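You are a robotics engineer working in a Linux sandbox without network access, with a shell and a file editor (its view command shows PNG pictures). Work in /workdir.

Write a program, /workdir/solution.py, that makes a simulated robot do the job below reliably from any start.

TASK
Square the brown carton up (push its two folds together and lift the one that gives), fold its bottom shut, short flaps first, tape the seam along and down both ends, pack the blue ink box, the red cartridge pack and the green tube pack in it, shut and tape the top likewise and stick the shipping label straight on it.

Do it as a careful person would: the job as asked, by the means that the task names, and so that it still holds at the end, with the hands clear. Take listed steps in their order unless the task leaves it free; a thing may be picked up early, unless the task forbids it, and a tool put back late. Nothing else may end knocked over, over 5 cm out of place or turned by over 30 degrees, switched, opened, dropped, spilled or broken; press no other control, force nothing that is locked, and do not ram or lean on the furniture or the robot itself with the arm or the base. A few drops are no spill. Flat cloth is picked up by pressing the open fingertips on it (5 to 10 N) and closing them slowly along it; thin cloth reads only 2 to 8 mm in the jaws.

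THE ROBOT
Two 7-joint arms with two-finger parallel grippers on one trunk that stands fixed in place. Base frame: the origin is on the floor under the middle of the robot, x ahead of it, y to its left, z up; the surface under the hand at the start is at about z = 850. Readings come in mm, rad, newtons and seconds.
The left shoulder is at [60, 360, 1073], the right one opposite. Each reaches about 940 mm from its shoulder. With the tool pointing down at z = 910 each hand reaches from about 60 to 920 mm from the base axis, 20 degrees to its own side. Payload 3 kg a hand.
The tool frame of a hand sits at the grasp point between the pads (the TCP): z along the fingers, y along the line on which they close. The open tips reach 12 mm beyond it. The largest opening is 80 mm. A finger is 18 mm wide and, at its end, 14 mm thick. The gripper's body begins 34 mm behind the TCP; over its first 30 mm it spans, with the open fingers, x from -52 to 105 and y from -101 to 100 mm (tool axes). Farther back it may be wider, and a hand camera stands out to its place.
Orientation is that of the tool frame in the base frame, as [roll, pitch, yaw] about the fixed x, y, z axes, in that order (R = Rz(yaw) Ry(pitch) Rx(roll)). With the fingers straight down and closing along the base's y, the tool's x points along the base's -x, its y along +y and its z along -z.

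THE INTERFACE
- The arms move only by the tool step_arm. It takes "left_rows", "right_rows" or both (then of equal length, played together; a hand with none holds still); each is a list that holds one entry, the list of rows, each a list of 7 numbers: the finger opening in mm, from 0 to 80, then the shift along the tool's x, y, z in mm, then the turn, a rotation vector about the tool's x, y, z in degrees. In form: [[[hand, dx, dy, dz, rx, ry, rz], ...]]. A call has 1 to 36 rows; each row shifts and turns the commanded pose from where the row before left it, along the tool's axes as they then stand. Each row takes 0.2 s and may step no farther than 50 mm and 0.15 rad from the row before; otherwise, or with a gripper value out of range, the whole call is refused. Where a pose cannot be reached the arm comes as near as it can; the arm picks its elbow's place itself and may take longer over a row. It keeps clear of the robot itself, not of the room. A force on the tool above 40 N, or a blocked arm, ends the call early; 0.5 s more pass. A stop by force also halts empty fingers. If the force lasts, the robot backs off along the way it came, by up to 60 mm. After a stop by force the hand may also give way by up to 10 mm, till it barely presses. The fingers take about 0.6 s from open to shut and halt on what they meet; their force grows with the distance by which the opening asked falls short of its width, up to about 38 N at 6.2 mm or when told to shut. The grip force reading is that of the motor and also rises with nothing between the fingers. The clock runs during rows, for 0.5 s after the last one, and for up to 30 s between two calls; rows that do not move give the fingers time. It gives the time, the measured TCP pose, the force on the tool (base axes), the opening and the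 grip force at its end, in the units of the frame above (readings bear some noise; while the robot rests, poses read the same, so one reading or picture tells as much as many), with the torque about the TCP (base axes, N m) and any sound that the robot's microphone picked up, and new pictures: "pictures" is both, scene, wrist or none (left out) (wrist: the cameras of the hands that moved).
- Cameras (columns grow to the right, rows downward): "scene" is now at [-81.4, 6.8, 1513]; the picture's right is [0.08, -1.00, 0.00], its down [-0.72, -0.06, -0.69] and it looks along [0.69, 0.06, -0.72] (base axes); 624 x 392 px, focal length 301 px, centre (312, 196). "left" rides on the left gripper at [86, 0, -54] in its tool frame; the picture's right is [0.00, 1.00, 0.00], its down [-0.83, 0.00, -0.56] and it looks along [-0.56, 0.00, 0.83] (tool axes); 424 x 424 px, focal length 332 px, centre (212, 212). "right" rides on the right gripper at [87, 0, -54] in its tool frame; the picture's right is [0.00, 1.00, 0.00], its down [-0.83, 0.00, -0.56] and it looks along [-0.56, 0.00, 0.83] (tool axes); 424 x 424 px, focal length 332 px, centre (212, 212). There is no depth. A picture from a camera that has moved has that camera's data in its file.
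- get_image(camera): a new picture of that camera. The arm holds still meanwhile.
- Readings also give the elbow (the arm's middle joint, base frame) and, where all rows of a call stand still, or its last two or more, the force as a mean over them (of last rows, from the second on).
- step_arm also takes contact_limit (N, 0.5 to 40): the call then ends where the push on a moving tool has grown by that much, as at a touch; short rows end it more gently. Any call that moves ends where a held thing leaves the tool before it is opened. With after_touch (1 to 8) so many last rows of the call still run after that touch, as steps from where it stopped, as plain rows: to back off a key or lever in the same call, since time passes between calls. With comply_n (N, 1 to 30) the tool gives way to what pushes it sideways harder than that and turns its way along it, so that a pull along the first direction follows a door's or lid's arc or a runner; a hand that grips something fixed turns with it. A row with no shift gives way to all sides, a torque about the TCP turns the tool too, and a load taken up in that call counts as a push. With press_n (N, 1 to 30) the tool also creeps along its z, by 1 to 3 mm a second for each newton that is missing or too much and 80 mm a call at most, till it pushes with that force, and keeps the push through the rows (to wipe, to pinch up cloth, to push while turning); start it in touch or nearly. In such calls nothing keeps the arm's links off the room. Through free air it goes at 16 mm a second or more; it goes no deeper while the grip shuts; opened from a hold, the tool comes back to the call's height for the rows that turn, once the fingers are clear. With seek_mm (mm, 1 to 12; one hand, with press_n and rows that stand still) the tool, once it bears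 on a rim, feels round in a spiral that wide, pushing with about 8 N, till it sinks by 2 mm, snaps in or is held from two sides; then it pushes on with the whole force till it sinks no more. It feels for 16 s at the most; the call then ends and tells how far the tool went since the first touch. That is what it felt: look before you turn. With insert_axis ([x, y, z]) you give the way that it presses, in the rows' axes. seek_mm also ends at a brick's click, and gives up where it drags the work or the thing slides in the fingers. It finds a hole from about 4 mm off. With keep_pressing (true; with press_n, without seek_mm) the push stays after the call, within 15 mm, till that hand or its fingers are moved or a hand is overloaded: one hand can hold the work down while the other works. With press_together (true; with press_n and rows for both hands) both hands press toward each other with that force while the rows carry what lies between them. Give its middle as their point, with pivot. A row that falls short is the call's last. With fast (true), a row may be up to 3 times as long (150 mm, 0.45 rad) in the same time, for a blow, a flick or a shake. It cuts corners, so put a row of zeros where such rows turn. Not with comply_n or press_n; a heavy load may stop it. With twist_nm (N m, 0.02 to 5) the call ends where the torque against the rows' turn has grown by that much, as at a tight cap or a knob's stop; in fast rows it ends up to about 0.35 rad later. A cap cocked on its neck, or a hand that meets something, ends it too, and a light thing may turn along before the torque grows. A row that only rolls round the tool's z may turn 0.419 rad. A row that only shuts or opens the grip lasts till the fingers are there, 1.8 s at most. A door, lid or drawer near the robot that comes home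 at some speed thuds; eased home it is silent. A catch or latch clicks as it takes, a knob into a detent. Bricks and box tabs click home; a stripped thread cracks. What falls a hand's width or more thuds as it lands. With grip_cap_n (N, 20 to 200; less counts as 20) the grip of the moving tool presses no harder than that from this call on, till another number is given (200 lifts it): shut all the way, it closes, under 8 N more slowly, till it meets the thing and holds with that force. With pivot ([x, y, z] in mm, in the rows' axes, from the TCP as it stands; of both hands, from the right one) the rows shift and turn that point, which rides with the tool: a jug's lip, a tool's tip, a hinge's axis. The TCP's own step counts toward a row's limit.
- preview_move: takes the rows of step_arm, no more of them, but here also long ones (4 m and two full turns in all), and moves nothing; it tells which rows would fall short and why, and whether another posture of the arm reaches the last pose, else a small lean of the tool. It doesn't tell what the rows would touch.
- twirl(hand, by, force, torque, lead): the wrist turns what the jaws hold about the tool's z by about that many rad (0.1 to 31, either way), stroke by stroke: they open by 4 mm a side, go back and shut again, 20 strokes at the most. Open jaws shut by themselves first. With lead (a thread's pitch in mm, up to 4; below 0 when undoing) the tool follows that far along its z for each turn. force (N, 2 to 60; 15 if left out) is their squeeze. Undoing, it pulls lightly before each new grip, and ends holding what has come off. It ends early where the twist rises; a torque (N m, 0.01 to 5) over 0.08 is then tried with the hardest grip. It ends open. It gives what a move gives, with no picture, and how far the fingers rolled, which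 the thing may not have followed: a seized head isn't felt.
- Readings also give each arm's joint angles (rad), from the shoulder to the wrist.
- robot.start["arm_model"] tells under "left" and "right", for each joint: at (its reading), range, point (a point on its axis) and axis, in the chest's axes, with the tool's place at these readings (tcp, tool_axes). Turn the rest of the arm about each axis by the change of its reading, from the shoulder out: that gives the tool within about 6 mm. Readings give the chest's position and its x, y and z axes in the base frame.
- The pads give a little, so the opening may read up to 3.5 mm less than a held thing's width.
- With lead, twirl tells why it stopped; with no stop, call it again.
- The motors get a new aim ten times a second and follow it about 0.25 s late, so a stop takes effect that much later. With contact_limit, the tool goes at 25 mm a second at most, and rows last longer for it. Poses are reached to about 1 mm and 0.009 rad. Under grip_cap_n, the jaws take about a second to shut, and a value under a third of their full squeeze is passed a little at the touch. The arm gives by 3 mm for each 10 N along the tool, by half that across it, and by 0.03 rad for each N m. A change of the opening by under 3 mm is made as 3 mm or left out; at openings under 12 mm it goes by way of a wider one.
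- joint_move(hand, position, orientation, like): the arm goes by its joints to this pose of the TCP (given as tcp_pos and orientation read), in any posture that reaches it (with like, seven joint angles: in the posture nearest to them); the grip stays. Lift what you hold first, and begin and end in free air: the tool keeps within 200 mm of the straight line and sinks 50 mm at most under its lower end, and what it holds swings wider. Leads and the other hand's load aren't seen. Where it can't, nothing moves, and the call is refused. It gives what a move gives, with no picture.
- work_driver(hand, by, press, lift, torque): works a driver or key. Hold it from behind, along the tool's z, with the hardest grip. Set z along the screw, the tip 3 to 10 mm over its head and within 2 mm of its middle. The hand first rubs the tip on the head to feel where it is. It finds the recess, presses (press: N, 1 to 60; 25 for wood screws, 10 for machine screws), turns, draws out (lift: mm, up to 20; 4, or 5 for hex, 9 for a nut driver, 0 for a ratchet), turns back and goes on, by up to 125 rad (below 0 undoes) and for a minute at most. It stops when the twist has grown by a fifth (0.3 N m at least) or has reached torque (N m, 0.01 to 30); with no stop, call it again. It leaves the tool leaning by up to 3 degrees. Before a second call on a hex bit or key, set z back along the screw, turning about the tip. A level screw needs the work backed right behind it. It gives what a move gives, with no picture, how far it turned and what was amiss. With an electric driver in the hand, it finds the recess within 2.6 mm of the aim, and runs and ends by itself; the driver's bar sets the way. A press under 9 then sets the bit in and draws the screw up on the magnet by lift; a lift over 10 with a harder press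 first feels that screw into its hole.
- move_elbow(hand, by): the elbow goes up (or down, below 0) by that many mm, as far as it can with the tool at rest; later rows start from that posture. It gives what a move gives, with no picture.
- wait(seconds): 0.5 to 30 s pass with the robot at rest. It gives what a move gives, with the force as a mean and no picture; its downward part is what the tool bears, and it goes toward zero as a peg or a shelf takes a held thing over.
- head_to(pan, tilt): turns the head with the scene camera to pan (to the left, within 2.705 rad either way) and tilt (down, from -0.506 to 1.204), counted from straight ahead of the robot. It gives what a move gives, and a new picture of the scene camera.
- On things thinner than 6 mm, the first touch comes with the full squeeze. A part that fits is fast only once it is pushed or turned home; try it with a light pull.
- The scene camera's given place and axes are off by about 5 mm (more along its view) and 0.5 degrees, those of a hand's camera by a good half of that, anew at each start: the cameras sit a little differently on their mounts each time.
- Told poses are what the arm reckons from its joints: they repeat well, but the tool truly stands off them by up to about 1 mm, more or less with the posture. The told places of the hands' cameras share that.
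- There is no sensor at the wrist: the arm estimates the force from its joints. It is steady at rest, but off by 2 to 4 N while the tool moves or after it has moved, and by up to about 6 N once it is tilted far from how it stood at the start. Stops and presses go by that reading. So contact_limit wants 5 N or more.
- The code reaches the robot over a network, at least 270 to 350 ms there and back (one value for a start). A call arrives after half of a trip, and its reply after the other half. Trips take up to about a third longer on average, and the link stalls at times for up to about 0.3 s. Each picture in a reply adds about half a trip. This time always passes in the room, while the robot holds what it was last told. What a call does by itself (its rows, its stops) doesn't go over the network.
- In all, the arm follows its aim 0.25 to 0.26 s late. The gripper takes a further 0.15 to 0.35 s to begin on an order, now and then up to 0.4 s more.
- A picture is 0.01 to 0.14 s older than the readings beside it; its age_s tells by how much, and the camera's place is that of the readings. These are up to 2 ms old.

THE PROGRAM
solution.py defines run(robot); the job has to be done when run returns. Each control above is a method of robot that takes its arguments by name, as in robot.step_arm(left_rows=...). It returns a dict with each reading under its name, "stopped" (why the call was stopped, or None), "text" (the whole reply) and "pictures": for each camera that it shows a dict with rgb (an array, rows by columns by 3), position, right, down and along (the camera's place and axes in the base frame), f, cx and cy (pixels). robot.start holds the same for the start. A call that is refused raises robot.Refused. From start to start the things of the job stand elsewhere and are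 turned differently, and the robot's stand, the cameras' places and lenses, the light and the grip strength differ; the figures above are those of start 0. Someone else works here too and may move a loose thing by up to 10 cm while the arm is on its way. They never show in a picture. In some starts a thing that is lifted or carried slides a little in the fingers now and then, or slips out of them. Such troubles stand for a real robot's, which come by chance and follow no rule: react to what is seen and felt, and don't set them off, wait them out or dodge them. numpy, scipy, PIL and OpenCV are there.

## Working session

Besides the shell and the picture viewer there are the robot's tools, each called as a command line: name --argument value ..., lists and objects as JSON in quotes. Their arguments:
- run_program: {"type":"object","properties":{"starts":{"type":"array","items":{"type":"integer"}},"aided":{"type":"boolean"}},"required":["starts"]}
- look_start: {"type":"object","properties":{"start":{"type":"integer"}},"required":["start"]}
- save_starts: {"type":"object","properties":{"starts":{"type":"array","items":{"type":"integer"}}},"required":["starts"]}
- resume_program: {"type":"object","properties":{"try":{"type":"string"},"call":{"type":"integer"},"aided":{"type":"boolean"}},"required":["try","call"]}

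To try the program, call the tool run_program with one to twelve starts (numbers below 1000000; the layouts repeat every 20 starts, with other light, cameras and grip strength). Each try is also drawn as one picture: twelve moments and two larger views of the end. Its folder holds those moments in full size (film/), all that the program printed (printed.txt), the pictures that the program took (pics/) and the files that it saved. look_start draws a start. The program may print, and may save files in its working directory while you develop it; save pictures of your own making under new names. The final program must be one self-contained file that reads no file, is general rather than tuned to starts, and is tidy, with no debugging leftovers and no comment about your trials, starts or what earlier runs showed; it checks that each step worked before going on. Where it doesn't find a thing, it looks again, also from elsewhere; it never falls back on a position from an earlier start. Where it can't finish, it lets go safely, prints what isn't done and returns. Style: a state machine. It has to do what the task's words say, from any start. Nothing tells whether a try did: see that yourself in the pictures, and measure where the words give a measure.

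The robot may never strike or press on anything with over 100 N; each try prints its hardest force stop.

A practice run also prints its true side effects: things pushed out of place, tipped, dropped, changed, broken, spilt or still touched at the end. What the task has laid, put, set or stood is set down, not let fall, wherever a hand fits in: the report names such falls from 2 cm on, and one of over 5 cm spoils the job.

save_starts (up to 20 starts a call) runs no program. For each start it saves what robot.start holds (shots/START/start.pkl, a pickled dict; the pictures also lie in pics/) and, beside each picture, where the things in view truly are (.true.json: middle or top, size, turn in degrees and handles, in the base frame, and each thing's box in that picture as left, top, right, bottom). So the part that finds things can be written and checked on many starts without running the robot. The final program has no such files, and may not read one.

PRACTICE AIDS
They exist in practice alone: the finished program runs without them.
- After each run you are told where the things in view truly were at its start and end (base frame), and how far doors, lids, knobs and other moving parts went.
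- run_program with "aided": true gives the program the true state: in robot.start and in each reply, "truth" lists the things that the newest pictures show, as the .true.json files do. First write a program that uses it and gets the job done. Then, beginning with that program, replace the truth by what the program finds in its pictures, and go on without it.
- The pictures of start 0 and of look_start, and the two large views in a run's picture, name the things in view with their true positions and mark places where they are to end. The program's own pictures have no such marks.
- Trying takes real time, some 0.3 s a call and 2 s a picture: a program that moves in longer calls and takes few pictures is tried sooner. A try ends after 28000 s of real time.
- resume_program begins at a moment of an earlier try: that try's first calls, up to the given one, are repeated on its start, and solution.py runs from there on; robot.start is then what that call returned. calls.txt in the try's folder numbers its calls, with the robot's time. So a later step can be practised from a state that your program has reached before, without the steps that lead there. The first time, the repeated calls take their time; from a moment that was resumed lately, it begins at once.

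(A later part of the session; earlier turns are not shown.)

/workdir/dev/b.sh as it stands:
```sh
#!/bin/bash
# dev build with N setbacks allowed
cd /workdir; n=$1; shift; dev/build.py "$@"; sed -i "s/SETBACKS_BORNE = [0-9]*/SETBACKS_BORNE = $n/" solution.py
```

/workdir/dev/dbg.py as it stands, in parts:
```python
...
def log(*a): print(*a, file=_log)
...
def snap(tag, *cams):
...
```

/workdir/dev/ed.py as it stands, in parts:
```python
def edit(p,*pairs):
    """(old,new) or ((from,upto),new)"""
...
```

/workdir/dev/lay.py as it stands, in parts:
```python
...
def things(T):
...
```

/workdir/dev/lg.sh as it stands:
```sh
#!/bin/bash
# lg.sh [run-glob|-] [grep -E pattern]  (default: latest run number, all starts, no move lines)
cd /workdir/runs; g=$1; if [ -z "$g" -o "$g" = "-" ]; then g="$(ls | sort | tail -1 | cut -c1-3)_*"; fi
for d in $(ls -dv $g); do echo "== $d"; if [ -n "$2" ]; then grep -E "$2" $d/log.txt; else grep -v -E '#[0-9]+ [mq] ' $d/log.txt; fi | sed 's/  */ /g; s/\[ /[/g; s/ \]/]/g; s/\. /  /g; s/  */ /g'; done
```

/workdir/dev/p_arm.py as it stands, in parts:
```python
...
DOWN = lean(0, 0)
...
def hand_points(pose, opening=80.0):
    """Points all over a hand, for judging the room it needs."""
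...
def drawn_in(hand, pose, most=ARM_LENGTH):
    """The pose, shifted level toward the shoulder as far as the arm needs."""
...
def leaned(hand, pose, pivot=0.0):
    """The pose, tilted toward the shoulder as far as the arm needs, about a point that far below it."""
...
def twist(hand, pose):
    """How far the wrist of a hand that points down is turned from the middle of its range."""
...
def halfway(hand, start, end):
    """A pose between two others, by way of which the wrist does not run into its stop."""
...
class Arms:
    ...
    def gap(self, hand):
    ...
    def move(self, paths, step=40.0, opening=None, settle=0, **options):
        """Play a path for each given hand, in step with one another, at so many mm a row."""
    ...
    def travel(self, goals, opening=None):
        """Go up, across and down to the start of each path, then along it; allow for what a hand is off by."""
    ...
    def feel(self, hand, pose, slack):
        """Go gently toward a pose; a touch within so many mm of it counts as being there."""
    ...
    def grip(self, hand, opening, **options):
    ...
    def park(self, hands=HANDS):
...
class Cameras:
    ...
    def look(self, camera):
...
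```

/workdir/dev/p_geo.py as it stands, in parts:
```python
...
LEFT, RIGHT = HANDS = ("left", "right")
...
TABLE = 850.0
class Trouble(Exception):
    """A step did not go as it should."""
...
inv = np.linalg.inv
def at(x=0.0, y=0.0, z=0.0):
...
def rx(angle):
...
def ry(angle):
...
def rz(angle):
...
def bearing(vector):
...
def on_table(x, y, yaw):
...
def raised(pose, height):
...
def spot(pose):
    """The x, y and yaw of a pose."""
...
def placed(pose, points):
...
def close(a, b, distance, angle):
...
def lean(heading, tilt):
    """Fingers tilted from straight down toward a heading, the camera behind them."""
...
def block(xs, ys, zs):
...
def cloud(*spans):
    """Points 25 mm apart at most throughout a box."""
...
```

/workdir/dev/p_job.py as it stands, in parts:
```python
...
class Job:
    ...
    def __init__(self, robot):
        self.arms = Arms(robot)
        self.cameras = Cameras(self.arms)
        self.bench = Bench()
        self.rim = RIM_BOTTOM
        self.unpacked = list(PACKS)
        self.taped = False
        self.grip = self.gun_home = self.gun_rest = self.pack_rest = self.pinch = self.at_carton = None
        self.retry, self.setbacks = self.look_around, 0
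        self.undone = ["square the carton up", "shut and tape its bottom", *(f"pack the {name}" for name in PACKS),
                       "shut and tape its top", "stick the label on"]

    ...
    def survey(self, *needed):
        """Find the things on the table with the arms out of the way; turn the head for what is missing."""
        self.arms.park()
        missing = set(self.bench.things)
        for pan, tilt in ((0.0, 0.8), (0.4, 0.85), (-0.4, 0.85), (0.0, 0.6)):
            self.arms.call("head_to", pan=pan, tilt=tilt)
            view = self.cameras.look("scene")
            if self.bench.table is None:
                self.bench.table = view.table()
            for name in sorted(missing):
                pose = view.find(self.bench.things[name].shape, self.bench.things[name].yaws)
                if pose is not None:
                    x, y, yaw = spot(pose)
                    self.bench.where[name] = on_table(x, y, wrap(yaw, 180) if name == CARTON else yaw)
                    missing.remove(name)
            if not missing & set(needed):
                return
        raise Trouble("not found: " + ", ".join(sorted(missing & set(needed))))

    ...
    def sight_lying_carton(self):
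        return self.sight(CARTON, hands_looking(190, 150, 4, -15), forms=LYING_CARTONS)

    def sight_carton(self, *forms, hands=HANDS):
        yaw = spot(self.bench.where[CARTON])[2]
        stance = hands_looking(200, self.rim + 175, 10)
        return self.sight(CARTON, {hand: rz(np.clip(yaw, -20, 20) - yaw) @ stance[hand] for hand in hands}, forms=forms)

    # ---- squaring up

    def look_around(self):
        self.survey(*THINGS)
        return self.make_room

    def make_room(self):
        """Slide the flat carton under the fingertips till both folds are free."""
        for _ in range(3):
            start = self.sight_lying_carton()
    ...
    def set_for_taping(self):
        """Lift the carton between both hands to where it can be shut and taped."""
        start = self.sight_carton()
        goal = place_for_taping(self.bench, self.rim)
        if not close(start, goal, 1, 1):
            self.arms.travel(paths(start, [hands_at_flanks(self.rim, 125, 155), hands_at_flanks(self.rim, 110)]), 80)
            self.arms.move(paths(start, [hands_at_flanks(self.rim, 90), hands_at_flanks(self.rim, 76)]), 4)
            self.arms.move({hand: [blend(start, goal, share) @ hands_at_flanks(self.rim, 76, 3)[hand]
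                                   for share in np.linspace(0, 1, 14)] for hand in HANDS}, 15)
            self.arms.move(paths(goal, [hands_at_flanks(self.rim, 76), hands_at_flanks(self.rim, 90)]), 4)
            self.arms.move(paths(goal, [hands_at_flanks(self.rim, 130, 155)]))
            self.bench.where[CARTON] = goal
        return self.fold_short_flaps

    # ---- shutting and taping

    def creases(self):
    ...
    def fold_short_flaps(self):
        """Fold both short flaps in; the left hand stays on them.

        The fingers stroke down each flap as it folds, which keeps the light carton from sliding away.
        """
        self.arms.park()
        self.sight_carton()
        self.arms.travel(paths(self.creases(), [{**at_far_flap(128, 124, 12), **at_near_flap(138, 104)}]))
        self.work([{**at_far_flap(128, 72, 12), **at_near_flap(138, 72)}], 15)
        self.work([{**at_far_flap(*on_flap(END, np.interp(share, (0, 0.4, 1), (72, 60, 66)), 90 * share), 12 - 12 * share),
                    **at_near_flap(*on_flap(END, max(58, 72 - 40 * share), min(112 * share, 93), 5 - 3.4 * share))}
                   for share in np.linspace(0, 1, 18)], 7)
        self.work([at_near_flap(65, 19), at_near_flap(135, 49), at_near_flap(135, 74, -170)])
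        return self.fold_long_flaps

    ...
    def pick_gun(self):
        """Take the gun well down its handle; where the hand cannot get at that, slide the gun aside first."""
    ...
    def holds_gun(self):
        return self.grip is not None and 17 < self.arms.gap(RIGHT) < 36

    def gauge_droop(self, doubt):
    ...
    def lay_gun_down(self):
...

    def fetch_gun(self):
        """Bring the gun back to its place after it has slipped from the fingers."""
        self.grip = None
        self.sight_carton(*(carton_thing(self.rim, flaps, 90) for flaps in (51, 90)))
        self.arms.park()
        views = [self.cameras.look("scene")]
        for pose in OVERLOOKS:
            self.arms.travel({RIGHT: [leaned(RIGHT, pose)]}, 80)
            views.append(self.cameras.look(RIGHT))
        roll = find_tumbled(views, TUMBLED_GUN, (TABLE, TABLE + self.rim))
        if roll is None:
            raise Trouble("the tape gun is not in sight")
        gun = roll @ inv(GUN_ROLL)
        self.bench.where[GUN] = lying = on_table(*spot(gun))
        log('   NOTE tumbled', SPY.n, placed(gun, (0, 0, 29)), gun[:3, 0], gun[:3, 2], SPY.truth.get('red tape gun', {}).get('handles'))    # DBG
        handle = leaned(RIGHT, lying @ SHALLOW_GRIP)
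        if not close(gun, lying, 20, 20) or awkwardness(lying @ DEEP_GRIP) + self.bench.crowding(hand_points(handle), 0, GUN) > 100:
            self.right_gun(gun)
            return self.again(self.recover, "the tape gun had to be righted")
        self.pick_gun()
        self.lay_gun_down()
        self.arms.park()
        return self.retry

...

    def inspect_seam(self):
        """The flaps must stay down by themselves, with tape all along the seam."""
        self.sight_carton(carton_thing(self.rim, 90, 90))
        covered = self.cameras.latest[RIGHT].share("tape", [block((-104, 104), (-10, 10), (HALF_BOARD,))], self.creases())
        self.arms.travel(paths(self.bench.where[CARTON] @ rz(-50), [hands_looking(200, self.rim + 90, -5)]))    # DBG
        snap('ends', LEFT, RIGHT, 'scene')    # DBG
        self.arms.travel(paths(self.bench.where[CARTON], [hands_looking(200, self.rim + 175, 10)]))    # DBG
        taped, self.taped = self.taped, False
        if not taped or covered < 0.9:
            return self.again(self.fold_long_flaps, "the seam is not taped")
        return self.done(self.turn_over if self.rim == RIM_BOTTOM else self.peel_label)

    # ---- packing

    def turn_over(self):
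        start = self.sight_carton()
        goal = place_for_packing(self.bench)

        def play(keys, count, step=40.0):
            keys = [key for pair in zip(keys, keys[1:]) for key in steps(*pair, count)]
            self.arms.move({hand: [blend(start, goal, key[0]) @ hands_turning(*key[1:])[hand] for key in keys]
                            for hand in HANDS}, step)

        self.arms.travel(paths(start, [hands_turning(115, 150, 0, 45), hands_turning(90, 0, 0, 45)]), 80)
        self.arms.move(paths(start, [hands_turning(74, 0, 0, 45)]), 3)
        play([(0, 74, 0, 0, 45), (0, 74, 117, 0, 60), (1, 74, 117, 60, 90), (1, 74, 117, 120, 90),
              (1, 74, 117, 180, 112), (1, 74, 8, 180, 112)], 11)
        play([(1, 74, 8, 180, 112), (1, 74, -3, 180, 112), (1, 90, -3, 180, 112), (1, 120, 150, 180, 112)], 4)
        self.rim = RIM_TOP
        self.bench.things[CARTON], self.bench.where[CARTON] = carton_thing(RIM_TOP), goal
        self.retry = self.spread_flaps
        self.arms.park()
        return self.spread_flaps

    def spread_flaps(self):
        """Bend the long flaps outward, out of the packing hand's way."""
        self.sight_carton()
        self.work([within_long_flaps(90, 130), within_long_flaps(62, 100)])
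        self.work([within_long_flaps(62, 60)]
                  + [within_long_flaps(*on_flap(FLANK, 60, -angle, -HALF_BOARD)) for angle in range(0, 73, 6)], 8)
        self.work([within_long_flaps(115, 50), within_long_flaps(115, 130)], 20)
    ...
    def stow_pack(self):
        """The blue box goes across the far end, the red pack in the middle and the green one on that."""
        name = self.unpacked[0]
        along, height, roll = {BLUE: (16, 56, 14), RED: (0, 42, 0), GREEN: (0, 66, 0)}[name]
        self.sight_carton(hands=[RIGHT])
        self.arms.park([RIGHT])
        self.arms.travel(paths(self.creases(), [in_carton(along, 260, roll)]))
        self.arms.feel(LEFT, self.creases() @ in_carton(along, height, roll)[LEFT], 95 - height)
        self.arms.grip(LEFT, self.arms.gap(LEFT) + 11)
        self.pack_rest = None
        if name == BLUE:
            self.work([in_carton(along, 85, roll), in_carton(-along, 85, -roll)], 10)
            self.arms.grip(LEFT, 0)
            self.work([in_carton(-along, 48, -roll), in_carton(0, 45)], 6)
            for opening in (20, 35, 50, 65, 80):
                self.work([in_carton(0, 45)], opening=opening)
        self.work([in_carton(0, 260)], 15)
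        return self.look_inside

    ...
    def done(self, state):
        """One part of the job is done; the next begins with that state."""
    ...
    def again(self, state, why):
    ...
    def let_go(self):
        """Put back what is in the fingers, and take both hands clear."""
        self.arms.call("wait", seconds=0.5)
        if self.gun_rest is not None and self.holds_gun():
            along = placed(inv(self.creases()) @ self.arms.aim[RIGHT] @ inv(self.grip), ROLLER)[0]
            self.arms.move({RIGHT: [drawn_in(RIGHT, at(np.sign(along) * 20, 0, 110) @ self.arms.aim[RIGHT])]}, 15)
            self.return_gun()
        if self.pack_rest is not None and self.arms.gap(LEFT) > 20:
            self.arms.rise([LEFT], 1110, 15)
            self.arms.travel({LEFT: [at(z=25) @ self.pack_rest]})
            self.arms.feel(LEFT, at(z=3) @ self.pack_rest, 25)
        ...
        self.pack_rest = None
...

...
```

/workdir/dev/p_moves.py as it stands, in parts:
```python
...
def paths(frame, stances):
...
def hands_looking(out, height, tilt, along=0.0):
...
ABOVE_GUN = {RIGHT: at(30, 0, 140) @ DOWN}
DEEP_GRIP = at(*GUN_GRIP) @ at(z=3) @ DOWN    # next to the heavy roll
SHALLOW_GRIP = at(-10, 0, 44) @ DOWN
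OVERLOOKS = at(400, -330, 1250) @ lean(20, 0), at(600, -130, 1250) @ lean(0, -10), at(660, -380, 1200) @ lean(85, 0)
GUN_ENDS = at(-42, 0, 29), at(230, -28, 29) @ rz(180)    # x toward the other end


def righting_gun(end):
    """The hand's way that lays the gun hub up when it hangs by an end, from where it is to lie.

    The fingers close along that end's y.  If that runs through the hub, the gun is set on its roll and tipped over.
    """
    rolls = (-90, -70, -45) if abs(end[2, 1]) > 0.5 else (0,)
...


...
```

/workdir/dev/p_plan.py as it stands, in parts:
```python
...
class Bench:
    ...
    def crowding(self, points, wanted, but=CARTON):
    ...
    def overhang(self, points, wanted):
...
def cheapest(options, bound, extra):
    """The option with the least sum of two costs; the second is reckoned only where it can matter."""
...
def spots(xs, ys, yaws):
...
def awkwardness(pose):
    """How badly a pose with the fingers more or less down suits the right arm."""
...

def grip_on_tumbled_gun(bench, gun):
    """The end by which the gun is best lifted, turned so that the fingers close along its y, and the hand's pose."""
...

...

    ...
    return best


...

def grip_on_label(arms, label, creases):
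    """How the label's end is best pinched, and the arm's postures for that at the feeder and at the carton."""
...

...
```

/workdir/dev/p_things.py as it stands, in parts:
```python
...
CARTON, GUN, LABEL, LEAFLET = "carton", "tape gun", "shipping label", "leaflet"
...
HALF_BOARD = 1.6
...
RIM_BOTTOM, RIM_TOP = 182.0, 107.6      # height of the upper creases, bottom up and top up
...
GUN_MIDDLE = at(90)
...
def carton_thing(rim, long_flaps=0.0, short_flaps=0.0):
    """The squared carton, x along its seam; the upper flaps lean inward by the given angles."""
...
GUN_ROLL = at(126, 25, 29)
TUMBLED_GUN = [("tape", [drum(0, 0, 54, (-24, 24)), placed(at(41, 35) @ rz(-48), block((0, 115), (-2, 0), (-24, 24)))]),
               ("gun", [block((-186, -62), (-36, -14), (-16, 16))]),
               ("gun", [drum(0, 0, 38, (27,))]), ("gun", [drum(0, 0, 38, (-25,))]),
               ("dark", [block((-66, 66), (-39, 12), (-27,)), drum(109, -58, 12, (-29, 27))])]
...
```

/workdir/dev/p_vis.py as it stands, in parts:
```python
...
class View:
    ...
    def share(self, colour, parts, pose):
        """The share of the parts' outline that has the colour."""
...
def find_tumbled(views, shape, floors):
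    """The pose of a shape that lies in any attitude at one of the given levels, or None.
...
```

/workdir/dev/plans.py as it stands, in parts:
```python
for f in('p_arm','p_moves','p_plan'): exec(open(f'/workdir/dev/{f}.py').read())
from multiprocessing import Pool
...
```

```bash
cd /workdir && dev/lg.sh - '.' | grep -v ' q ' | cut -c1-220 | head -60; grep snap runs/071_start59/log.txt
```

```text
== 071_start59
RECOVER #81 t210
FETCH_GUN #84 t212
 #85 m l[585.2 204.3 1205.4] F[0.8 -1 -0.4] g79.8 | r[531.1 -192 1206.8] F[0.6 -0.7 -1.3] g80.1
 #87 sight carton [555.8 13.1 -6.7] err [1.3 0.6 -0.3] fit [96 94] 51 fbf=51 bbf=51 bw=90 lbf=87 rbf=87 lw=90 rw=90 ftf=1 btf=1 
 #88 m l[419.8 430.6 1200.1] F[2.3 -1.4 1.1] g79.8
 #89 m r[419.5 -430.2 1199.4] F[0.2 -0.1 -0.2] g80.1
 #91 m r[401.1 -329.6 1250.6] F[0.6 -1 -1.] g80.1
 #93 m r[600.2 -130.5 1249.5] F[2 -1.2 -0.7] g80.1
 #95 m r[660.3 -379.3 1199.1] F[0.8 -1.8 -0.7] g80.1
 NOTE tumbled 96 [842.9 -109.6 879.6] [-1 -0.2 0.] [0 -0.1 1.] [[845.0, -107.0, 881.0]]
 NOTE grip [230 -28 29.] [0 1 0.] [608.8 -138.8 887.2] [0.8 0.3 -0.5] 113 280 766
 place_for_righting [443.1 -303.3 15.] 0.3s
 #97 m r[566.1 -151.7 912.7] F[-2.9 -0.9 0.8] g80.1
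 #98 m r[608.3 -138.7 886.9] F[-2.6 -1 1.2] g80.1
 #99 m r[607.9 -138.9 887.3] F[-3.2 -1 3.7] g24.1
 #100 T stopped in row 14 (right hand): the held thing left the tool; the commanded pose is now the measured one
 #100 m r[609.1 -139.4 1090.4] F[-0.4 -1.2 -0.1] g10.6
TROUBLE fetch_gun stopped in row 14 (right hand): the held thing left the tool; the commanded pose is now the measured one
 S bbf=51 bw=90 lbf=87 lw=90 rbf=87 fbf=51 rw=90 
AGAIN stopped in row 14 (right hand): the held thing left the tool; the commanded pose is now the measured one
RECOVER #101 t272
 #103 m r[609.1 -139.3 1150.1] F[-1.3 -0.1 -1.8] g0.0
 #104 m r[419.9 -429.8 1199.8] F[1.2 -1.3 -1.3] g0.0
FETCH_GUN #106 t281
 #107 m l[559.6 243.4 1207.] F[1.2 0.3 0.8] g79.8 | r[566.6 -156.2 1206.4] F[-0.5 -1.1 -2.] g79.8
 #109 sight carton [563.2 48.6 0.5] err [1.2 0.1 -0.3] fit [96 95] 51 fbf=51 bbf=51 bw=90 rbf=87 lbf=87 rw=90 lw=90 ftf=1 
 #110 m l[419.4 429.8 1200.2] F[-0.2 0.3 0.3] g79.8
 #111 m r[419.6 -430.4 1200.] F[0.3 -1.7 -1.4] g79.8
 #113 m r[400.2 -329.6 1249.8] F[1.2 0.1 -1.1] g79.8
 #115 m r[600.2 -130 1250.2] F[0.4 -0.5 -2.] g79.8
 #117 m r[659.9 -380 1200.8] F[-1.1 0.2 -1.1] g79.8
 NOTE tumbled 118 [820 -130.2 880.1] [-1 0.2 0.] [-0 -0.1 1.] [[823.0, -128.0, 879.0]]
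 NOTE grip [230 -28 29.] [-0 -1 0.] [601.8 -56.6 888.5] [-0.2 0.2 -1.] -80 83 5651
TROUBLE fetch_gun the tape gun cannot be got at
 S fbf=51 bbf=51 rbf=87 bw=90 rw=90 
AGAIN the tape gun cannot be got at
RECOVER #119 t311
 #121 m r[419.8 -429.8 1200.3] F[0.9 -1.9 0.1] g79.8
FETCH_GUN #123 t330
 #124 m l[560.8 242.6 1205.6] F[0.9 -0.1 0.5] g79.8 | r[566.6 -157.1 1206.6] F[0.3 -0.8 -0.9] g79.8
 #126 sight carton [563.3 48.3 0.5] err [1.3 -0.2 -0.3] fit [96 95] 51 fbf=51 bbf=51 bw=90 lbf=87 rbf=87 lw=90 rw=90 ftf=1 
 #127 m l[420.1 429.8 1199.3] F[1.3 0.6 0.5] g79.8
 #128 m r[419.7 -430.1 1199.7] F[0.7 -0.6 -0.3] g79.8
 #130 m r[399.9 -330 1249.9] F[1.1 -1.6 -1.1] g79.8
 #132 m r[600.5 -129.6 1249.9] F[-0.7 -0.6 -1.1] g79.8
 #134 m r[659.7 -380 1200.5] F[0.8 -0.2 -0.3] g79.8
 NOTE tumbled 135 [819.6 -130.3 880.7] [-1 0.2 -0.] [-0 -0.1 1.] [[823.0, -128.0, 879.0]]
 NOTE grip [230 -28 29.] [-0 -1 0.] [601.3 -56.8 888.1] [-0.2 0.2 -1.] -80 83 5782
TROUBLE fetch_gun the tape gun cannot be got at
 S fbf=51 bbf=51 rbf=87 bw=90 rw=90 
AGAIN the tape gun cannot be got at
RECOVER #136 t359
 #138 m r[419.5 -429.8 1200.] F[-1.6 -0.8 -0.8] g79.8
FETCH_GUN #140 t376
 #141 m l[560 242.8 1207.7] F[-0.4 -0.1 0.7] g79.8 | r[566 -157 1206.5] F[-0.9 -1.1 0.] g79.8
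 #143 sight carton [563.1 48 0.5] err [1.1 -0.5 -0.2] fit [95 94] 51 fbf=51 bbf=51 bw=90 lbf=87 rbf=87 lw=90 rw=90 ftf=1 
 #144 m l[419.6 430.6 1199.7] F[0.3 -1 0.6] g79.8
 #145 m r[419.7 -430.1 1199.9] F[-0.4 -0.1 0.2] g79.8
 #147 m r[400.7 -330.4 1250.3] F[0.8 0.1 -0.3] g79.8
```

View /workdir/runs/071_start59/film.png

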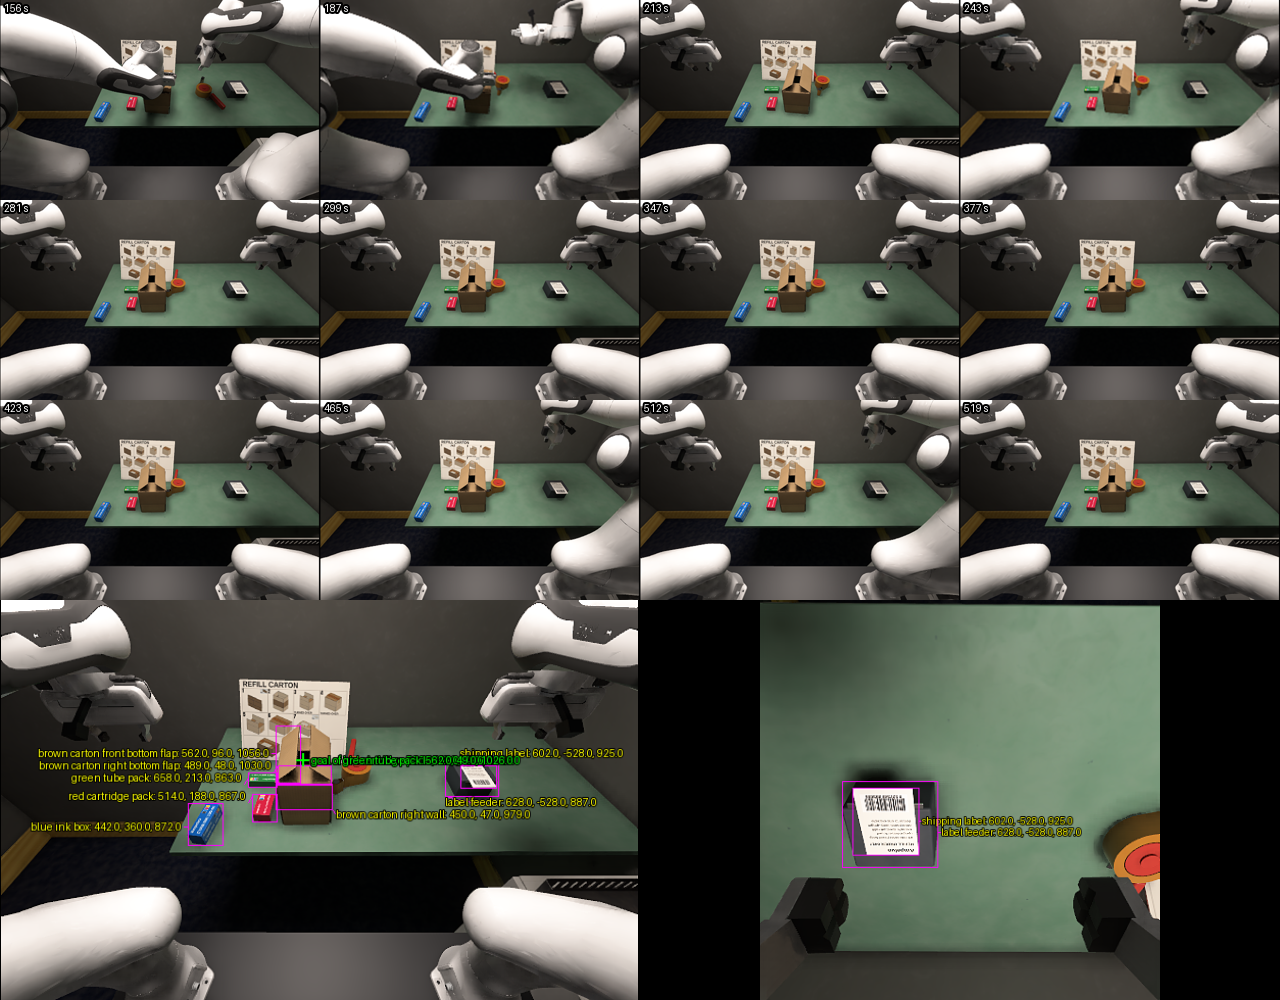

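```bash
cd /workdir; dev/b.sh 3 resume=070_start43:123 stop=inspect_seam:1
```

```text
1684 lines
```

resume_program --try "070_start43" --call 123 --aided true

```text
start 43: the program ran to its end; ended at 481 s after 65 calls; force stops 0; side effects: none; picture: runs/072_start43/film.png
truly, at the start (base frame, mm): brown carton middle [550.0, 25.0, 852.0], turned -90.0 degrees; blue ink box middle [702.0, 375.0, 872.0], turned -84.0 degrees; brown carton inside top [503.0, 25.0, 928.0], turned -90.0 degrees; red cartridge pack middle [567.0, 374.0, 867.0], turned -171.0 degrees; green tube pack middle [716.0, 210.0, 863.0], turned -144.0 degrees; shipping label middle [575.0, -490.0, 925.0], turned -90.0 degrees; brown carton back top flap middle [641.0, -125.0, 861.0], turned to 0.0 degrees (shut 90.0, open 0.0); brown carton back wall middle [550.0, -125.0, 861.0], turned to 178.0 degrees (shut 90.0, open 0.0); red tape gun middle [569.0, -351.0, 879.0], turned 10.0 degrees; brown carton back bottom flap middle [459.0, -125.0, 861.0], turned to 0.0 degrees (shut 90.0, open 0.0); brown carton front top flap middle [641.0, 25.0, 852.0], turned to 0.0 degrees (shut 90.0, open 0.0); brown carton left top flap middle [637.0, 60.0, 858.0], turned to 0.0 degrees (shut 90.0, open 0.0); brown carton left wall middle [550.0, 60.0, 858.0], turned to 2.0 degrees (shut 90.0, open 0.0); brown carton left bottom flap middle [463.0, 60.0, 858.0], turned to 0.0 degrees (shut 90.0, open 0.0); carton leaflet middle [919.0, -20.0, 983.0], turned -90.0 degrees; brown carton front bottom flap middle [459.0, 25.0, 852.0], turned to 0.0 degrees (shut 90.0, open 0.0)
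truly, at the end (base frame, mm): brown carton middle [570.0, 91.0, 979.0], turned 172.0 degrees; blue ink box middle [702.0, 375.0, 872.0], turned -84.0 degrees; brown carton inside top [559.0, 15.0, 1026.0], turned 172.0 degrees; red cartridge pack middle [567.0, 374.0, 867.0], turned -171.0 degrees; green tube pack middle [716.0, 210.0, 863.0], turned -144.0 degrees; shipping label middle [575.0, -490.0, 925.0], turned -90.0 degrees; label feeder middle [601.0, -490.0, 887.0], turned -90.0 degrees; red tape gun middle [570.0, -352.0, 879.0], turned 10.0 degrees; brown carton front bottom flap middle [565.0, 53.0, 1032.0], turned to 90.2 degrees (shut 90.0, open 0.0); brown carton right bottom flap middle [485.0, 24.0, 1028.0], turned to 89.9 degrees (shut 90.0, open 0.0); brown carton back wall middle [547.0, -61.0, 979.0], turned to 90.9 degrees (shut 90.0, open 0.0)
truly, parts that move: brown carton back top flap turns from 90 (shut) to 0 (open) degrees: 0 at the start, -0.7 to 1.3 on the way, -0.7 at the end; brown carton back wall turns from 90 (shut) to 0 (open) degrees: 178 at the start, 90.8 to 178 on the way, 90.9 at the end; brown carton back bottom flap turns from 90 (shut) to 0 (open) degrees: 0 at the start, 0 to 90.3 on the way, 90.1 at the end; brown carton front top flap turns from 90 (shut) to 0 (open) degrees: 0 at the start, 0 to 1.4 on the way, 1.4 at the end; brown carton left top flap turns from 90 (shut) to 0 (open) degrees: 0 at the start, 0 to 0 on the way, 0 at the end; brown carton left wall turns from 90 (shut) to 0 (open) degrees: 2 at the start, 2 to 89.2 on the way, 89.1 at the end; brown carton left bottom flap turns from 90 (shut) to 0 (open) degrees: 0 at the start, 0 to 90 on the way, 89.9 at the end; brown carton front bottom flap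 turns from 90 (shut) to 0 (open) degrees: 0 at the start, 0 to 90.3 on the way, 90.2 at the end
Could not yet shut and tape its bottom: the tape gun had to be righted.
```

```bash
cd /workdir && dev/lg.sh - '.' | grep -v -E ' q [lr]' | cut -c1-200 | head -70
```

```text
== 072_start43
RECOVER #123 t304
FETCH_GUN #126 t306
 #127 m l[599.2 214.2 1207.] F[1.9 -0.1 -0.9] g79.9 | r[542.7 -180.8 1207.2] F[1.6 -0.7 0.7] g79.9
 #129 sight carton [560.4 14.1 -7.4] err [1.9 -0.4 0.] fit [62 98] 90 bbf=90 fbf=90 bw=91 lbf=90 rbf=90 lw=89 rw=89 btf=-1 ftf=1 
 #130 m l[419.4 429.9 1200.1] F[1.9 0.7 -0.3] g79.9
 #131 m r[420 -430.3 1199.8] F[1.3 1.2 -1.] g79.9
 #133 m r[400 -329.8 1250.8] F[2.2 -2.3 1.] g79.9
 #135 m r[600.1 -129.6 1251.] F[2 -0.6 0.6] g79.9
 #137 m r[659.8 -380.1 1199.3] F[1.4 -0.3 1.2] g79.9
 NOTE tumbled 138 [713.8 -318.6 867.7] [-0.9 -0.4 0.1] [-0.1 0.1 -1.] [[711.0, -318.0, 871.0]]
 NOTE grip [-42 0 29.] [0 1 0.] [753.1 -303.4 870.4] [-0.1 0.1 -1.] -27 0 38
 place_for_righting [452.1 -325 30.] 0.3s
 #139 m r[756.9 -304.7 921.] F[3 0 0.8] g79.9
 #140 m r[753.9 -303.3 870.1] F[2.8 -2 2.9] g79.9
 #141 m r[753.6 -302.9 870.4] F[2.8 -1.9 2.5] g22.1
 #142 m r[753.3 -237 1180.4] F[3 -2.7 -5.3] g22.1
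 #143 q snap hang 143s
 #144 m r[603 -238.6 1173.4] F[-1.8 -0.1 -1.9] g21.8
 #145 q snap hang 145s
 #146 m r[416.9 -346.2 884.5] F[3.4 -0.8 -2.1] g22.1
 #147 q snap hang 147s
 #148 m r[417 -346.3 885.2] F[0.4 -0.2 2.] g79.9
 #149 m r[416.4 -346.2 955.4] F[2.4 -1.1 -1.] g79.9
 #150 q snap hang 150s
AGAIN the tape gun had to be righted
RECOVER #150 t384
 #152 m r[416.2 -347.3 1148.9] F[1.7 -1.6 0.6] g79.9
 #153 m r[420.2 -429.9 1200.3] F[2.1 0.6 1.9] g79.9
FETCH_GUN #155 t392
 #156 m l[601 214.8 1206.9] F[0.9 -0.1 0.] g79.9 | r[540.9 -180.9 1207.] F[-0.3 -0.3 0.7] g79.9
 #158 sight carton [559.9 13.2 -7.6] err [1.4 -1.3 -0.1] fit [99 98] 90 bbf=90 fbf=90 bw=91 lbf=90 rbf=90 lw=89 rw=89 btf=-1 ftf=1 
 #159 m l[419.9 430 1199.8] F[1.3 0.6 0.6] g79.9
 #160 m r[419.5 -430.6 1199.9] F[0.7 -0.8 0.1] g79.9
 #162 m r[400.3 -329.6 1250.2] F[1.2 -0.8 -0.4] g79.9
 #164 m r[599.5 -129.6 1249.4] F[2.2 -1 1.] g79.9
 #166 m r[660.1 -379.2 1199.] F[2.6 -2 -0.2] g79.9
 NOTE tumbled 167 [462.1 -320 889.4] [0.9 0.5 -0.1] [0.1 0 1.] [[461.0, -321.0, 879.0]]
 #168 m r[419.7 -430 1199.7] F[0.9 -1.7 -0.5] g79.9
 #169 m r[485.3 -307.2 990.] F[0.3 -1.1 0.5] g79.9
 #170 sight tape gun [461.8 -321.4 29.8] err [0.8 -0.4 -0.2] fit [77] 0.0 
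 place_for_gun [461.8 -321.4 29.8] 0.0s
 #171 m r[511.6 -293.6 917.6] F[1.2 -1.9 1.1] g52.1
 #172 m r[512 -293.5 881.8] F[1 -3 1.7] g48.8
 #173 m r[511.9 -293.5 881.8] F[0.3 -2.2 1.2] g22.1
 #174 m r[511.4 -293 982.] F[1.8 -1.3 -3.7] g21.8
 #175 m r[521.7 -343 906.8] F[0.3 -3 -2.8] g21.8
 #176 m r[521.4 -343.4 881.7] F[0.2 -2.6 -2.] g21.8
 #177 m r[521.4 -343.4 881.7] F[0.8 -2.6 0.9] g49.8
 #178 m r[494.6 -343 989.1] F[0.1 -1.4 1.] g79.9
 #179 sight tape gun [464.1 -344.9 1.] err [0.1 -0.9 0.] fit [81] 0.0 
 #180 m r[454.2 -345.2 930.7] F[1.7 -0.9 0.4] g49.8
 #181 m r[453.9 -345.3 894.3] F[0.6 -1.4 0.7] g49.8
 #182 m r[453.9 -345.4 894.4] F[0.4 -1.3 0.9] g21.8
 #183 m r[471.3 -387.6 894.4] F[0.5 -1.8 0.8] g21.8
 #184 m r[471.2 -387.6 894.4] F[1.9 -0.3 -0.3] g49.8
 #185 m r[510.6 -381 990.2] F[0.6 -1.8 0.4] g79.9
 #186 sight tape gun [482.3 -387 11.] err [1.3 -1 1.] fit [81] 0.0 
 #187 m r[510.7 -380.6 1150.1] F[1.9 -1.9 1.2] g79.9
 #188 m r[419.9 -430.2 1199.8] F[2 -0.9 0.4] g79.9
INSPECT_SEAM #188 t481
END #188 t481
```

```bash
cd /workdir && dev/mont.py 2 1 runs/072_start43/c143s.png runs/072_start43/c145s.png runs/072_start43/c147s.png runs/072_start43/c150s.png
```

```text
(1248, 784)
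```

View /tmp/m.png

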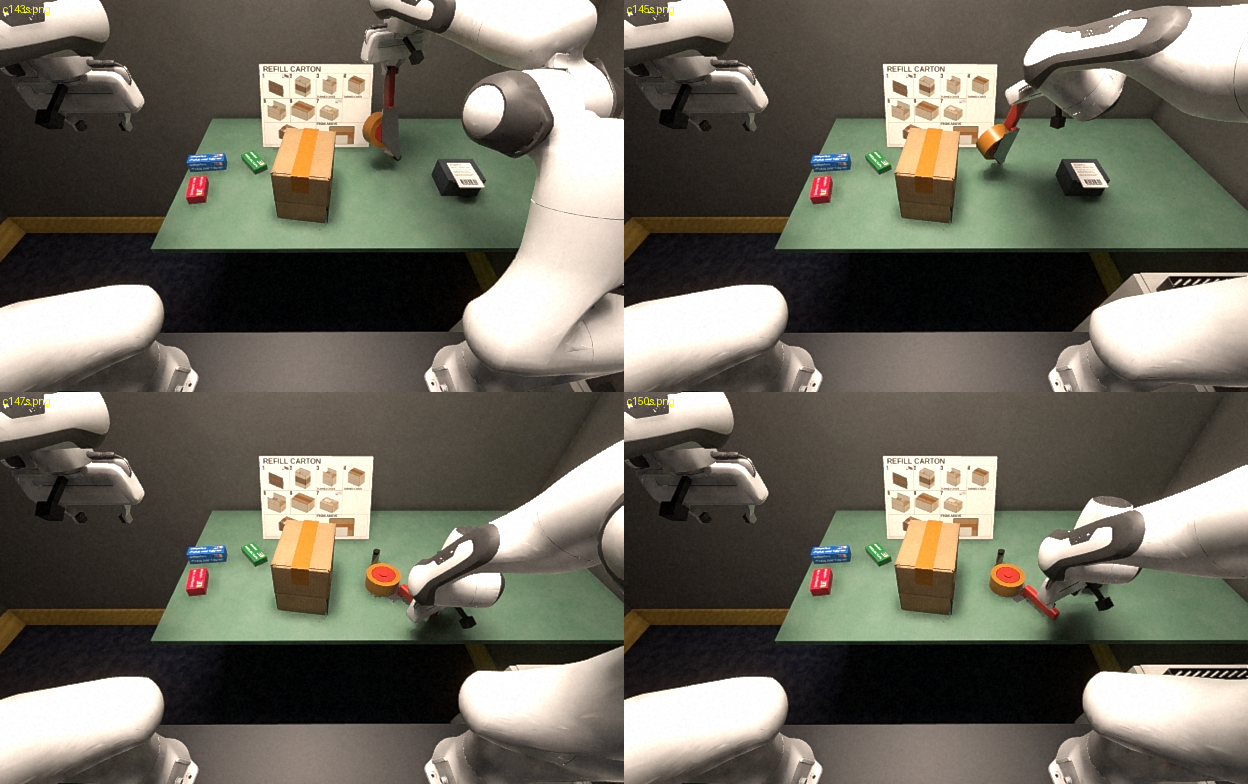

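```bash
cd /workdir; cat > /tmp/ed1.py <<'EOF'
import sys; sys.path.insert(0,'/workdir/dev'); from ed import edit
edit('p_moves.py',
 ('''GUN_ENDS = at(-42, 0, 29), at(230, -28, 29) @ rz(180)    # x toward the other end
''','''HANDLE_END = at(-42, 0, 29)
'''),
 ('''    """The hand's way that lays the gun hub up when it hangs by an end, from where it is to lie.

    The fingers close along that end's y.  If that runs through the hub, the gun is set on its roll and tipped over.
''','''    """The hand's way that lays the gun hub up when it hangs by its handle's end, from where it is to lie.

    The fingers close along that end's y.  If that runs along the hub, the gun is set on its roll and tipped over.
'''))
edit('p_plan.py',
 (('def grip_on_tumbled_gun','def grip_on_label'),
'''def hindrance(bench, pose, opening):
    """How badly the table and the things round the gun are in the right hand's way."""
    points = hand_points(pose, opening)
    return bench.crowding(points, 10, GUN) + max(0.0, TABLE + 10 - points[:, 2].min()) ** 2


def grip_on_tumbled_gun(bench, gun):
    """The handle's end, turned so that the fingers close along its y, and the hand's pose; None if there is no room."""
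    def effort(option):
        return awkwardness(option[1]) + 800 * (1 + option[1][2, 2]) ** 2

    def trouble(option):
        from_roll = np.linalg.norm(placed(inv(gun @ GUN_ROLL), hand_points(option[1])), axis=1).min()
        return hindrance(bench, option[1], 80) + max(0.0, 70 - from_roll) ** 2

    ends = [HANDLE_END @ rx(face) for face in (0, 90, 180, 270)]
    best = cheapest([(end, gun @ end @ ry(angle) @ at(z=-5)) for end in ends for angle in range(-15, 196, 15)], effort, trouble)
    log('   NOTE grip', best[0][:3, 1], best[1][:3, 3], best[1][:3, 2], round(twist(RIGHT, best[1])), round(effort(best)), round(trouble(best)))    # DBG
    return best if effort(best) + 2 * trouble(best) < 700 else None


def touch_on_tumbled_gun(bench, gun):
    """The hand's pose with its fingertips on top of the roll."""
    top = placed(gun @ GUN_ROLL, TUMBLED_GUN[0][1][0])[:, 2].max()
    poses = [at(*(gun @ GUN_ROLL)[:2, 3], top + 12) @ lean(heading, 0) @ rx(roll) @ ry(pitch)
             for heading, roll, pitch in itertools.product(range(0, 360, 15), (-30, -15, 0, 15, 30), (-40, -20, 0, 20, 40))]
    best = cheapest(poses, lambda pose: awkwardness(pose) + 400 * (1 + pose[2, 2]), lambda pose: hindrance(bench, pose, 0))
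    log('   NOTE touch', best[:3, 3], best[:3, 2], round(twist(RIGHT, best)), round(awkwardness(best)), round(hindrance(bench, best, 0)))    # DBG
    if awkwardness(best) + hindrance(bench, best, 0) > 700:
        raise Trouble("the tape gun cannot be got at")
    return best


def open_place_for_gun(bench, way, yaws):
    """Where there is room for the gun, and for a way of the hand that ends on it."""
    gun = cloud((-60, 247), (-70, 80), (5, 5))[::2]

    def place(option):
        return on_table(*option) @ inv(GUN_MIDDLE)

    def effort(option):
        return 0.002 * np.sum((option[:2] - (540, -280)) ** 2) + sum(awkwardness(place(option) @ pose) for pose in way)

    def trouble(option):
        points = placed(place(option), np.vstack([gun, hand_points(way[-1]), hand_points(HANDLE_END @ DOWN)]))
        return bench.crowding(points, 25, GUN) + bench.overhang(placed(place(option), block((-60, 247), (0,), (0,))), 50)

    return place(cheapest(spots(range(440, 681, 30), range(-400, -159, 30), yaws), effort, trouble))


'''))
edit('p_job.py',
 ('''        self.grip = self.gun_home = self.gun_rest = self.pack_rest = self.pinch = self.at_carton = None
''','''        self.grip = self.gun_home = self.gun_rest = self.hung_by = self.pack_rest = self.pinch = self.at_carton = None
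'''),
 ('''    # ---- squaring up
''','''    def sight_folded_carton(self):
        return self.sight_carton(*(carton_thing(self.rim, long_flaps, 90) for long_flaps in (51, 90)))

    # ---- squaring up
'''),
 ('''            self.bench.where[CARTON] = goal
        return self.fold_short_flaps
''','''            self.bench.where[CARTON] = goal
        self.arms.park()
        self.sight_carton()
        return self.fold_long_flaps if self.bench.things[CARTON].angle > 45 else self.fold_short_flaps
'''),
 ('''        """
        self.arms.park()
        self.sight_carton()
        self.arms.travel(paths(self.creases(), [{**at_far''','''        """
        self.arms.travel(paths(self.creases(), [{**at_far'''),
 (('    def fetch_gun','    # ---- packing'),
'''    def inspect_seam(self):
        """The flaps must stay down by themselves, with tape all along the seam."""
        self.sight_folded_carton()
        covered = self.cameras.latest[RIGHT].share("tape", [block((-104, 104), (-10, 10), (HALF_BOARD,))], self.creases())
        self.arms.travel(paths(self.bench.where[CARTON] @ rz(-50), [hands_looking(200, self.rim + 90, -5)]))    # DBG
        snap('ends', LEFT, RIGHT, 'scene')    # DBG
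        self.arms.travel(paths(self.bench.where[CARTON], [hands_looking(200, self.rim + 175, 10)]))    # DBG
        taped, self.taped = self.taped, False
        if not taped or covered < 0.9:
            return self.again(self.set_for_taping, "the seam is not taped")
        return self.done(self.turn_over if self.rim == RIM_BOTTOM else self.peel_label)

    # ---- a tape gun that has slipped from the fingers

    def fetch_gun(self):
        """Find the gun; bring it back to its place if it lies ready, or else one step nearer to lying so."""
        self.grip = None
        self.sight_folded_carton()
        self.arms.park()
        views = [self.cameras.look("scene")]
        for pose in OVERLOOKS:
            self.arms.travel({RIGHT: [leaned(RIGHT, pose)]}, 80)
            views.append(self.cameras.look(RIGHT))
        roll = find_tumbled(views, TUMBLED_GUN, (TABLE, TABLE + self.rim))
        if roll is None:
            raise Trouble("the tape gun is not in sight")
        gun = roll @ inv(GUN_ROLL)
        self.bench.where[GUN] = lying = on_table(*spot(gun))
        log('   NOTE tumbled', SPY.n, placed(gun, (0, 0, 29)), gun[:3, 0], gun[:3, 2], SPY.truth.get('red tape gun', {}).get('handles'))    # DBG
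        if close(gun, lying, 20, 20) and all(awkwardness(pose) + hindrance(self.bench, pose, 50) < 100
                                             for pose in (leaned(RIGHT, lying @ SHALLOW_GRIP), leaned(RIGHT, lying @ ABOVE_GUN[RIGHT]))):
            self.pick_gun()
            self.lay_gun_down()
            self.arms.park()
            return self.retry
        hold = grip_on_tumbled_gun(self.bench, gun)
        if hold is None:
            self.drag_gun(touch_on_tumbled_gun(self.bench, gun))
        else:
            self.hang_gun(*hold)
            self.right_gun()
        return self.again(self.recover, "the tape gun did not lie ready")

    def drag_gun(self, touch):
        """Slide the gun into the open under the fingertips."""
        lying = self.bench.where[GUN]
        x, y, _ = spot(open_place_for_gun(self.bench, [inv(lying) @ touch], [spot(lying)[2]])) - spot(lying)
        self.arms.travel({RIGHT: [touch @ at(z=-60), at(z=15) @ touch]}, 0)
        self.arms.feel(RIGHT, at(z=-20) @ touch, 35)
        pressed = at(z=-4) @ self.arms.aim[RIGHT]
        self.arms.move({RIGHT: [drawn_in(RIGHT, shift @ pressed) for shift in (at(), at(0, y), at(x, y))]}, 10, settle=1)
        snap('hang', 'scene')    # DBG

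    def hang_gun(self, end, grip):
        """Lift the gun by its handle's end, so lightly that it swings down."""
        self.arms.travel({RIGHT: [grip @ at(z=-50)]})
        self.arms.feel(RIGHT, grip, 15)
        self.arms.grip(RIGHT, 0, grip_cap_n=20)
        if not self.holds_gun():
            raise Trouble("the tape gun's handle is not in the fingers")
        self.hung_by = end
        self.arms.move({RIGHT: [leaned(RIGHT, at(*grip[:3, 3]) @ at(z=310) @ lean(bearing(-grip[:, 0]), 0))]}, 15)

    def right_gun(self):
        """Lay the hanging gun hub up in the open."""
        way = righting_gun(self.hung_by)
        way = list(open_place_for_gun(self.bench, [*way[:2], way[-1], DEEP_GRIP], range(0, 360, 15)) @ np.array(way))
        hanging = raised(self.arms.aim[RIGHT], way[0][2, 3])
        aside = at(y=(way[0] - hanging)[1, 3]) @ hanging
        self.arms.move({RIGHT: [drawn_in(RIGHT, pose) for pose in (hanging, aside, halfway(RIGHT, aside, way[0]), *way[:2])]}, 20)
        snap('hang', 'scene')    # DBG
        self.arms.move({RIGHT: way[2:]}, 12, settle=1)
        self.arms.grip(RIGHT, 80)
        self.arms.move({RIGHT: [way[-1] @ at(z=-70)]}, 10)
        snap('hang', 'scene')    # DBG

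'''),
 ('''        return self.grip is not None and 17 < self.arms.gap(RIGHT) < 36
''','''        return self.arms.opening[RIGHT] == 0 and 17 < self.arms.gap(RIGHT) < 36
'''),
 ('''        if self.gun_rest is not None and self.holds_gun():
            along''','''        if self.hung_by is not None and self.holds_gun():
            self.right_gun()
        elif self.grip is not None and self.gun_rest is not None and self.holds_gun():
            along'''),
 ('''        self.pack_rest = None
        self.arms.park()
''','''        self.hung_by = self.pack_rest = None
        for hand in HANDS:
            if self.arms.gap(hand) > self.arms.opening[hand] + 8:
                self.arms.grip(hand, self.arms.gap(hand) + 15)
        self.arms.park()
'''))
EOF
python3 /tmp/ed1.py && dev/b.sh 4 resume=068_start59:81 stop=inspect_seam:1
```

```text
1723 lines
```

resume_program --try "068_start59" --call 81 --aided true

```text
start 59: the program ran to its end; ended at 356 s after 49 calls; force stops 0; side effects: none; picture: runs/073_start59/film.png
truly, at the start (base frame, mm): brown carton middle [474.0, 17.0, 852.0], turned -86.0 degrees; blue ink box middle [442.0, 360.0, 872.0], turned -8.0 degrees; brown carton inside top [427.0, 13.0, 928.0], turned -86.0 degrees; red cartridge pack middle [514.0, 188.0, 867.0], turned -4.0 degrees; green tube pack middle [658.0, 213.0, 863.0], turned 89.0 degrees; shipping label middle [602.0, -528.0, 925.0], turned -90.0 degrees; red tape gun middle [598.0, -328.0, 879.0], turned 21.0 degrees; brown carton back top flap middle [576.0, -125.0, 861.0], turned to 0.0 degrees (shut 90.0, open 0.0); brown carton back wall middle [485.0, -133.0, 861.0], turned to 178.0 degrees (shut 90.0, open 0.0); brown carton left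 top flap middle [558.0, 59.0, 858.0], turned to 0.0 degrees (shut 90.0, open 0.0); brown carton left wall middle [471.0, 52.0, 858.0], turned to 2.0 degrees (shut 90.0, open 0.0); carton leaflet middle [874.0, 94.0, 983.0], turned -94.0 degrees; brown carton front top flap middle [565.0, 24.0, 852.0], turned to 0.0 degrees (shut 90.0, open 0.0); brown carton back bottom flap middle [394.0, -140.0, 861.0], turned to 0.0 degrees (shut 90.0, open 0.0); brown carton left bottom flap middle [384.0, 45.0, 858.0], turned to 0.0 degrees (shut 90.0, open 0.0); label feeder middle [628.0, -528.0, 887.0], turned -90.0 degrees
truly, at the end (base frame, mm): brown carton middle [563.0, 89.0, 979.0], turned 173.0 degrees; blue ink box middle [442.0, 360.0, 872.0], turned -8.0 degrees; brown carton inside top [554.0, 13.0, 1026.0], turned 173.0 degrees; red cartridge pack middle [514.0, 188.0, 867.0], turned -4.0 degrees; green tube pack middle [658.0, 213.0, 863.0], turned 89.0 degrees; shipping label middle [602.0, -528.0, 925.0], turned -90.0 degrees; label feeder middle [628.0, -528.0, 887.0], turned -90.0 degrees; red tape gun middle [596.0, -328.0, 879.0], turned 21.0 degrees; brown carton front bottom flap middle [560.0, 59.0, 1056.0], turned to 51.4 degrees (shut 90.0, open 0.0); brown carton back bottom flap middle [549.0, -34.0, 1056.0], turned to 51.4 degrees (shut 90.0, open 0.0); brown carton back wall middle [546.0, -64.0, 979.0], turned to 90.1 degrees (shut 90.0, open 0.0); brown carton right bottom flap middle [481.0, 21.0, 1030.0], turned to 87.1 degrees (shut 90.0, open 0.0)
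truly, parts that move: brown carton back top flap turns from 90 (shut) to 0 (open) degrees: 0 at the start, 0 to 0.7 on the way, 0.7 at the end; brown carton back wall turns from 90 (shut) to 0 (open) degrees: 178 at the start, 90.1 to 178 on the way, 90.1 at the end; brown carton left top flap turns from 90 (shut) to 0 (open) degrees: 0 at the start, 0 to 0 on the way, 0 at the end; brown carton left wall turns from 90 (shut) to 0 (open) degrees: 2 at the start, 2 to 89.9 on the way, 89.9 at the end; brown carton front top flap turns from 90 (shut) to 0 (open) degrees: 0 at the start, 0 to 0.6 on the way, 0.6 at the end; brown carton back bottom flap turns from 90 (shut) to 0 (open) degrees: 0 at the start, 0 to 51.4 on the way, 51.4 at the end; brown carton left bottom flap turns from 90 (shut) to 0 (open) degrees: 0 at the start, 0 to 87 on the way, 87 at the end; brown carton front bottom flap turns from 90 (shut) to 0 (open) degrees: 51.4 at the start, 51.4 to 51.4 on the way, 51.4 at the end
Could not yet shut and tape its bottom: the tape gun did not lie ready.
```

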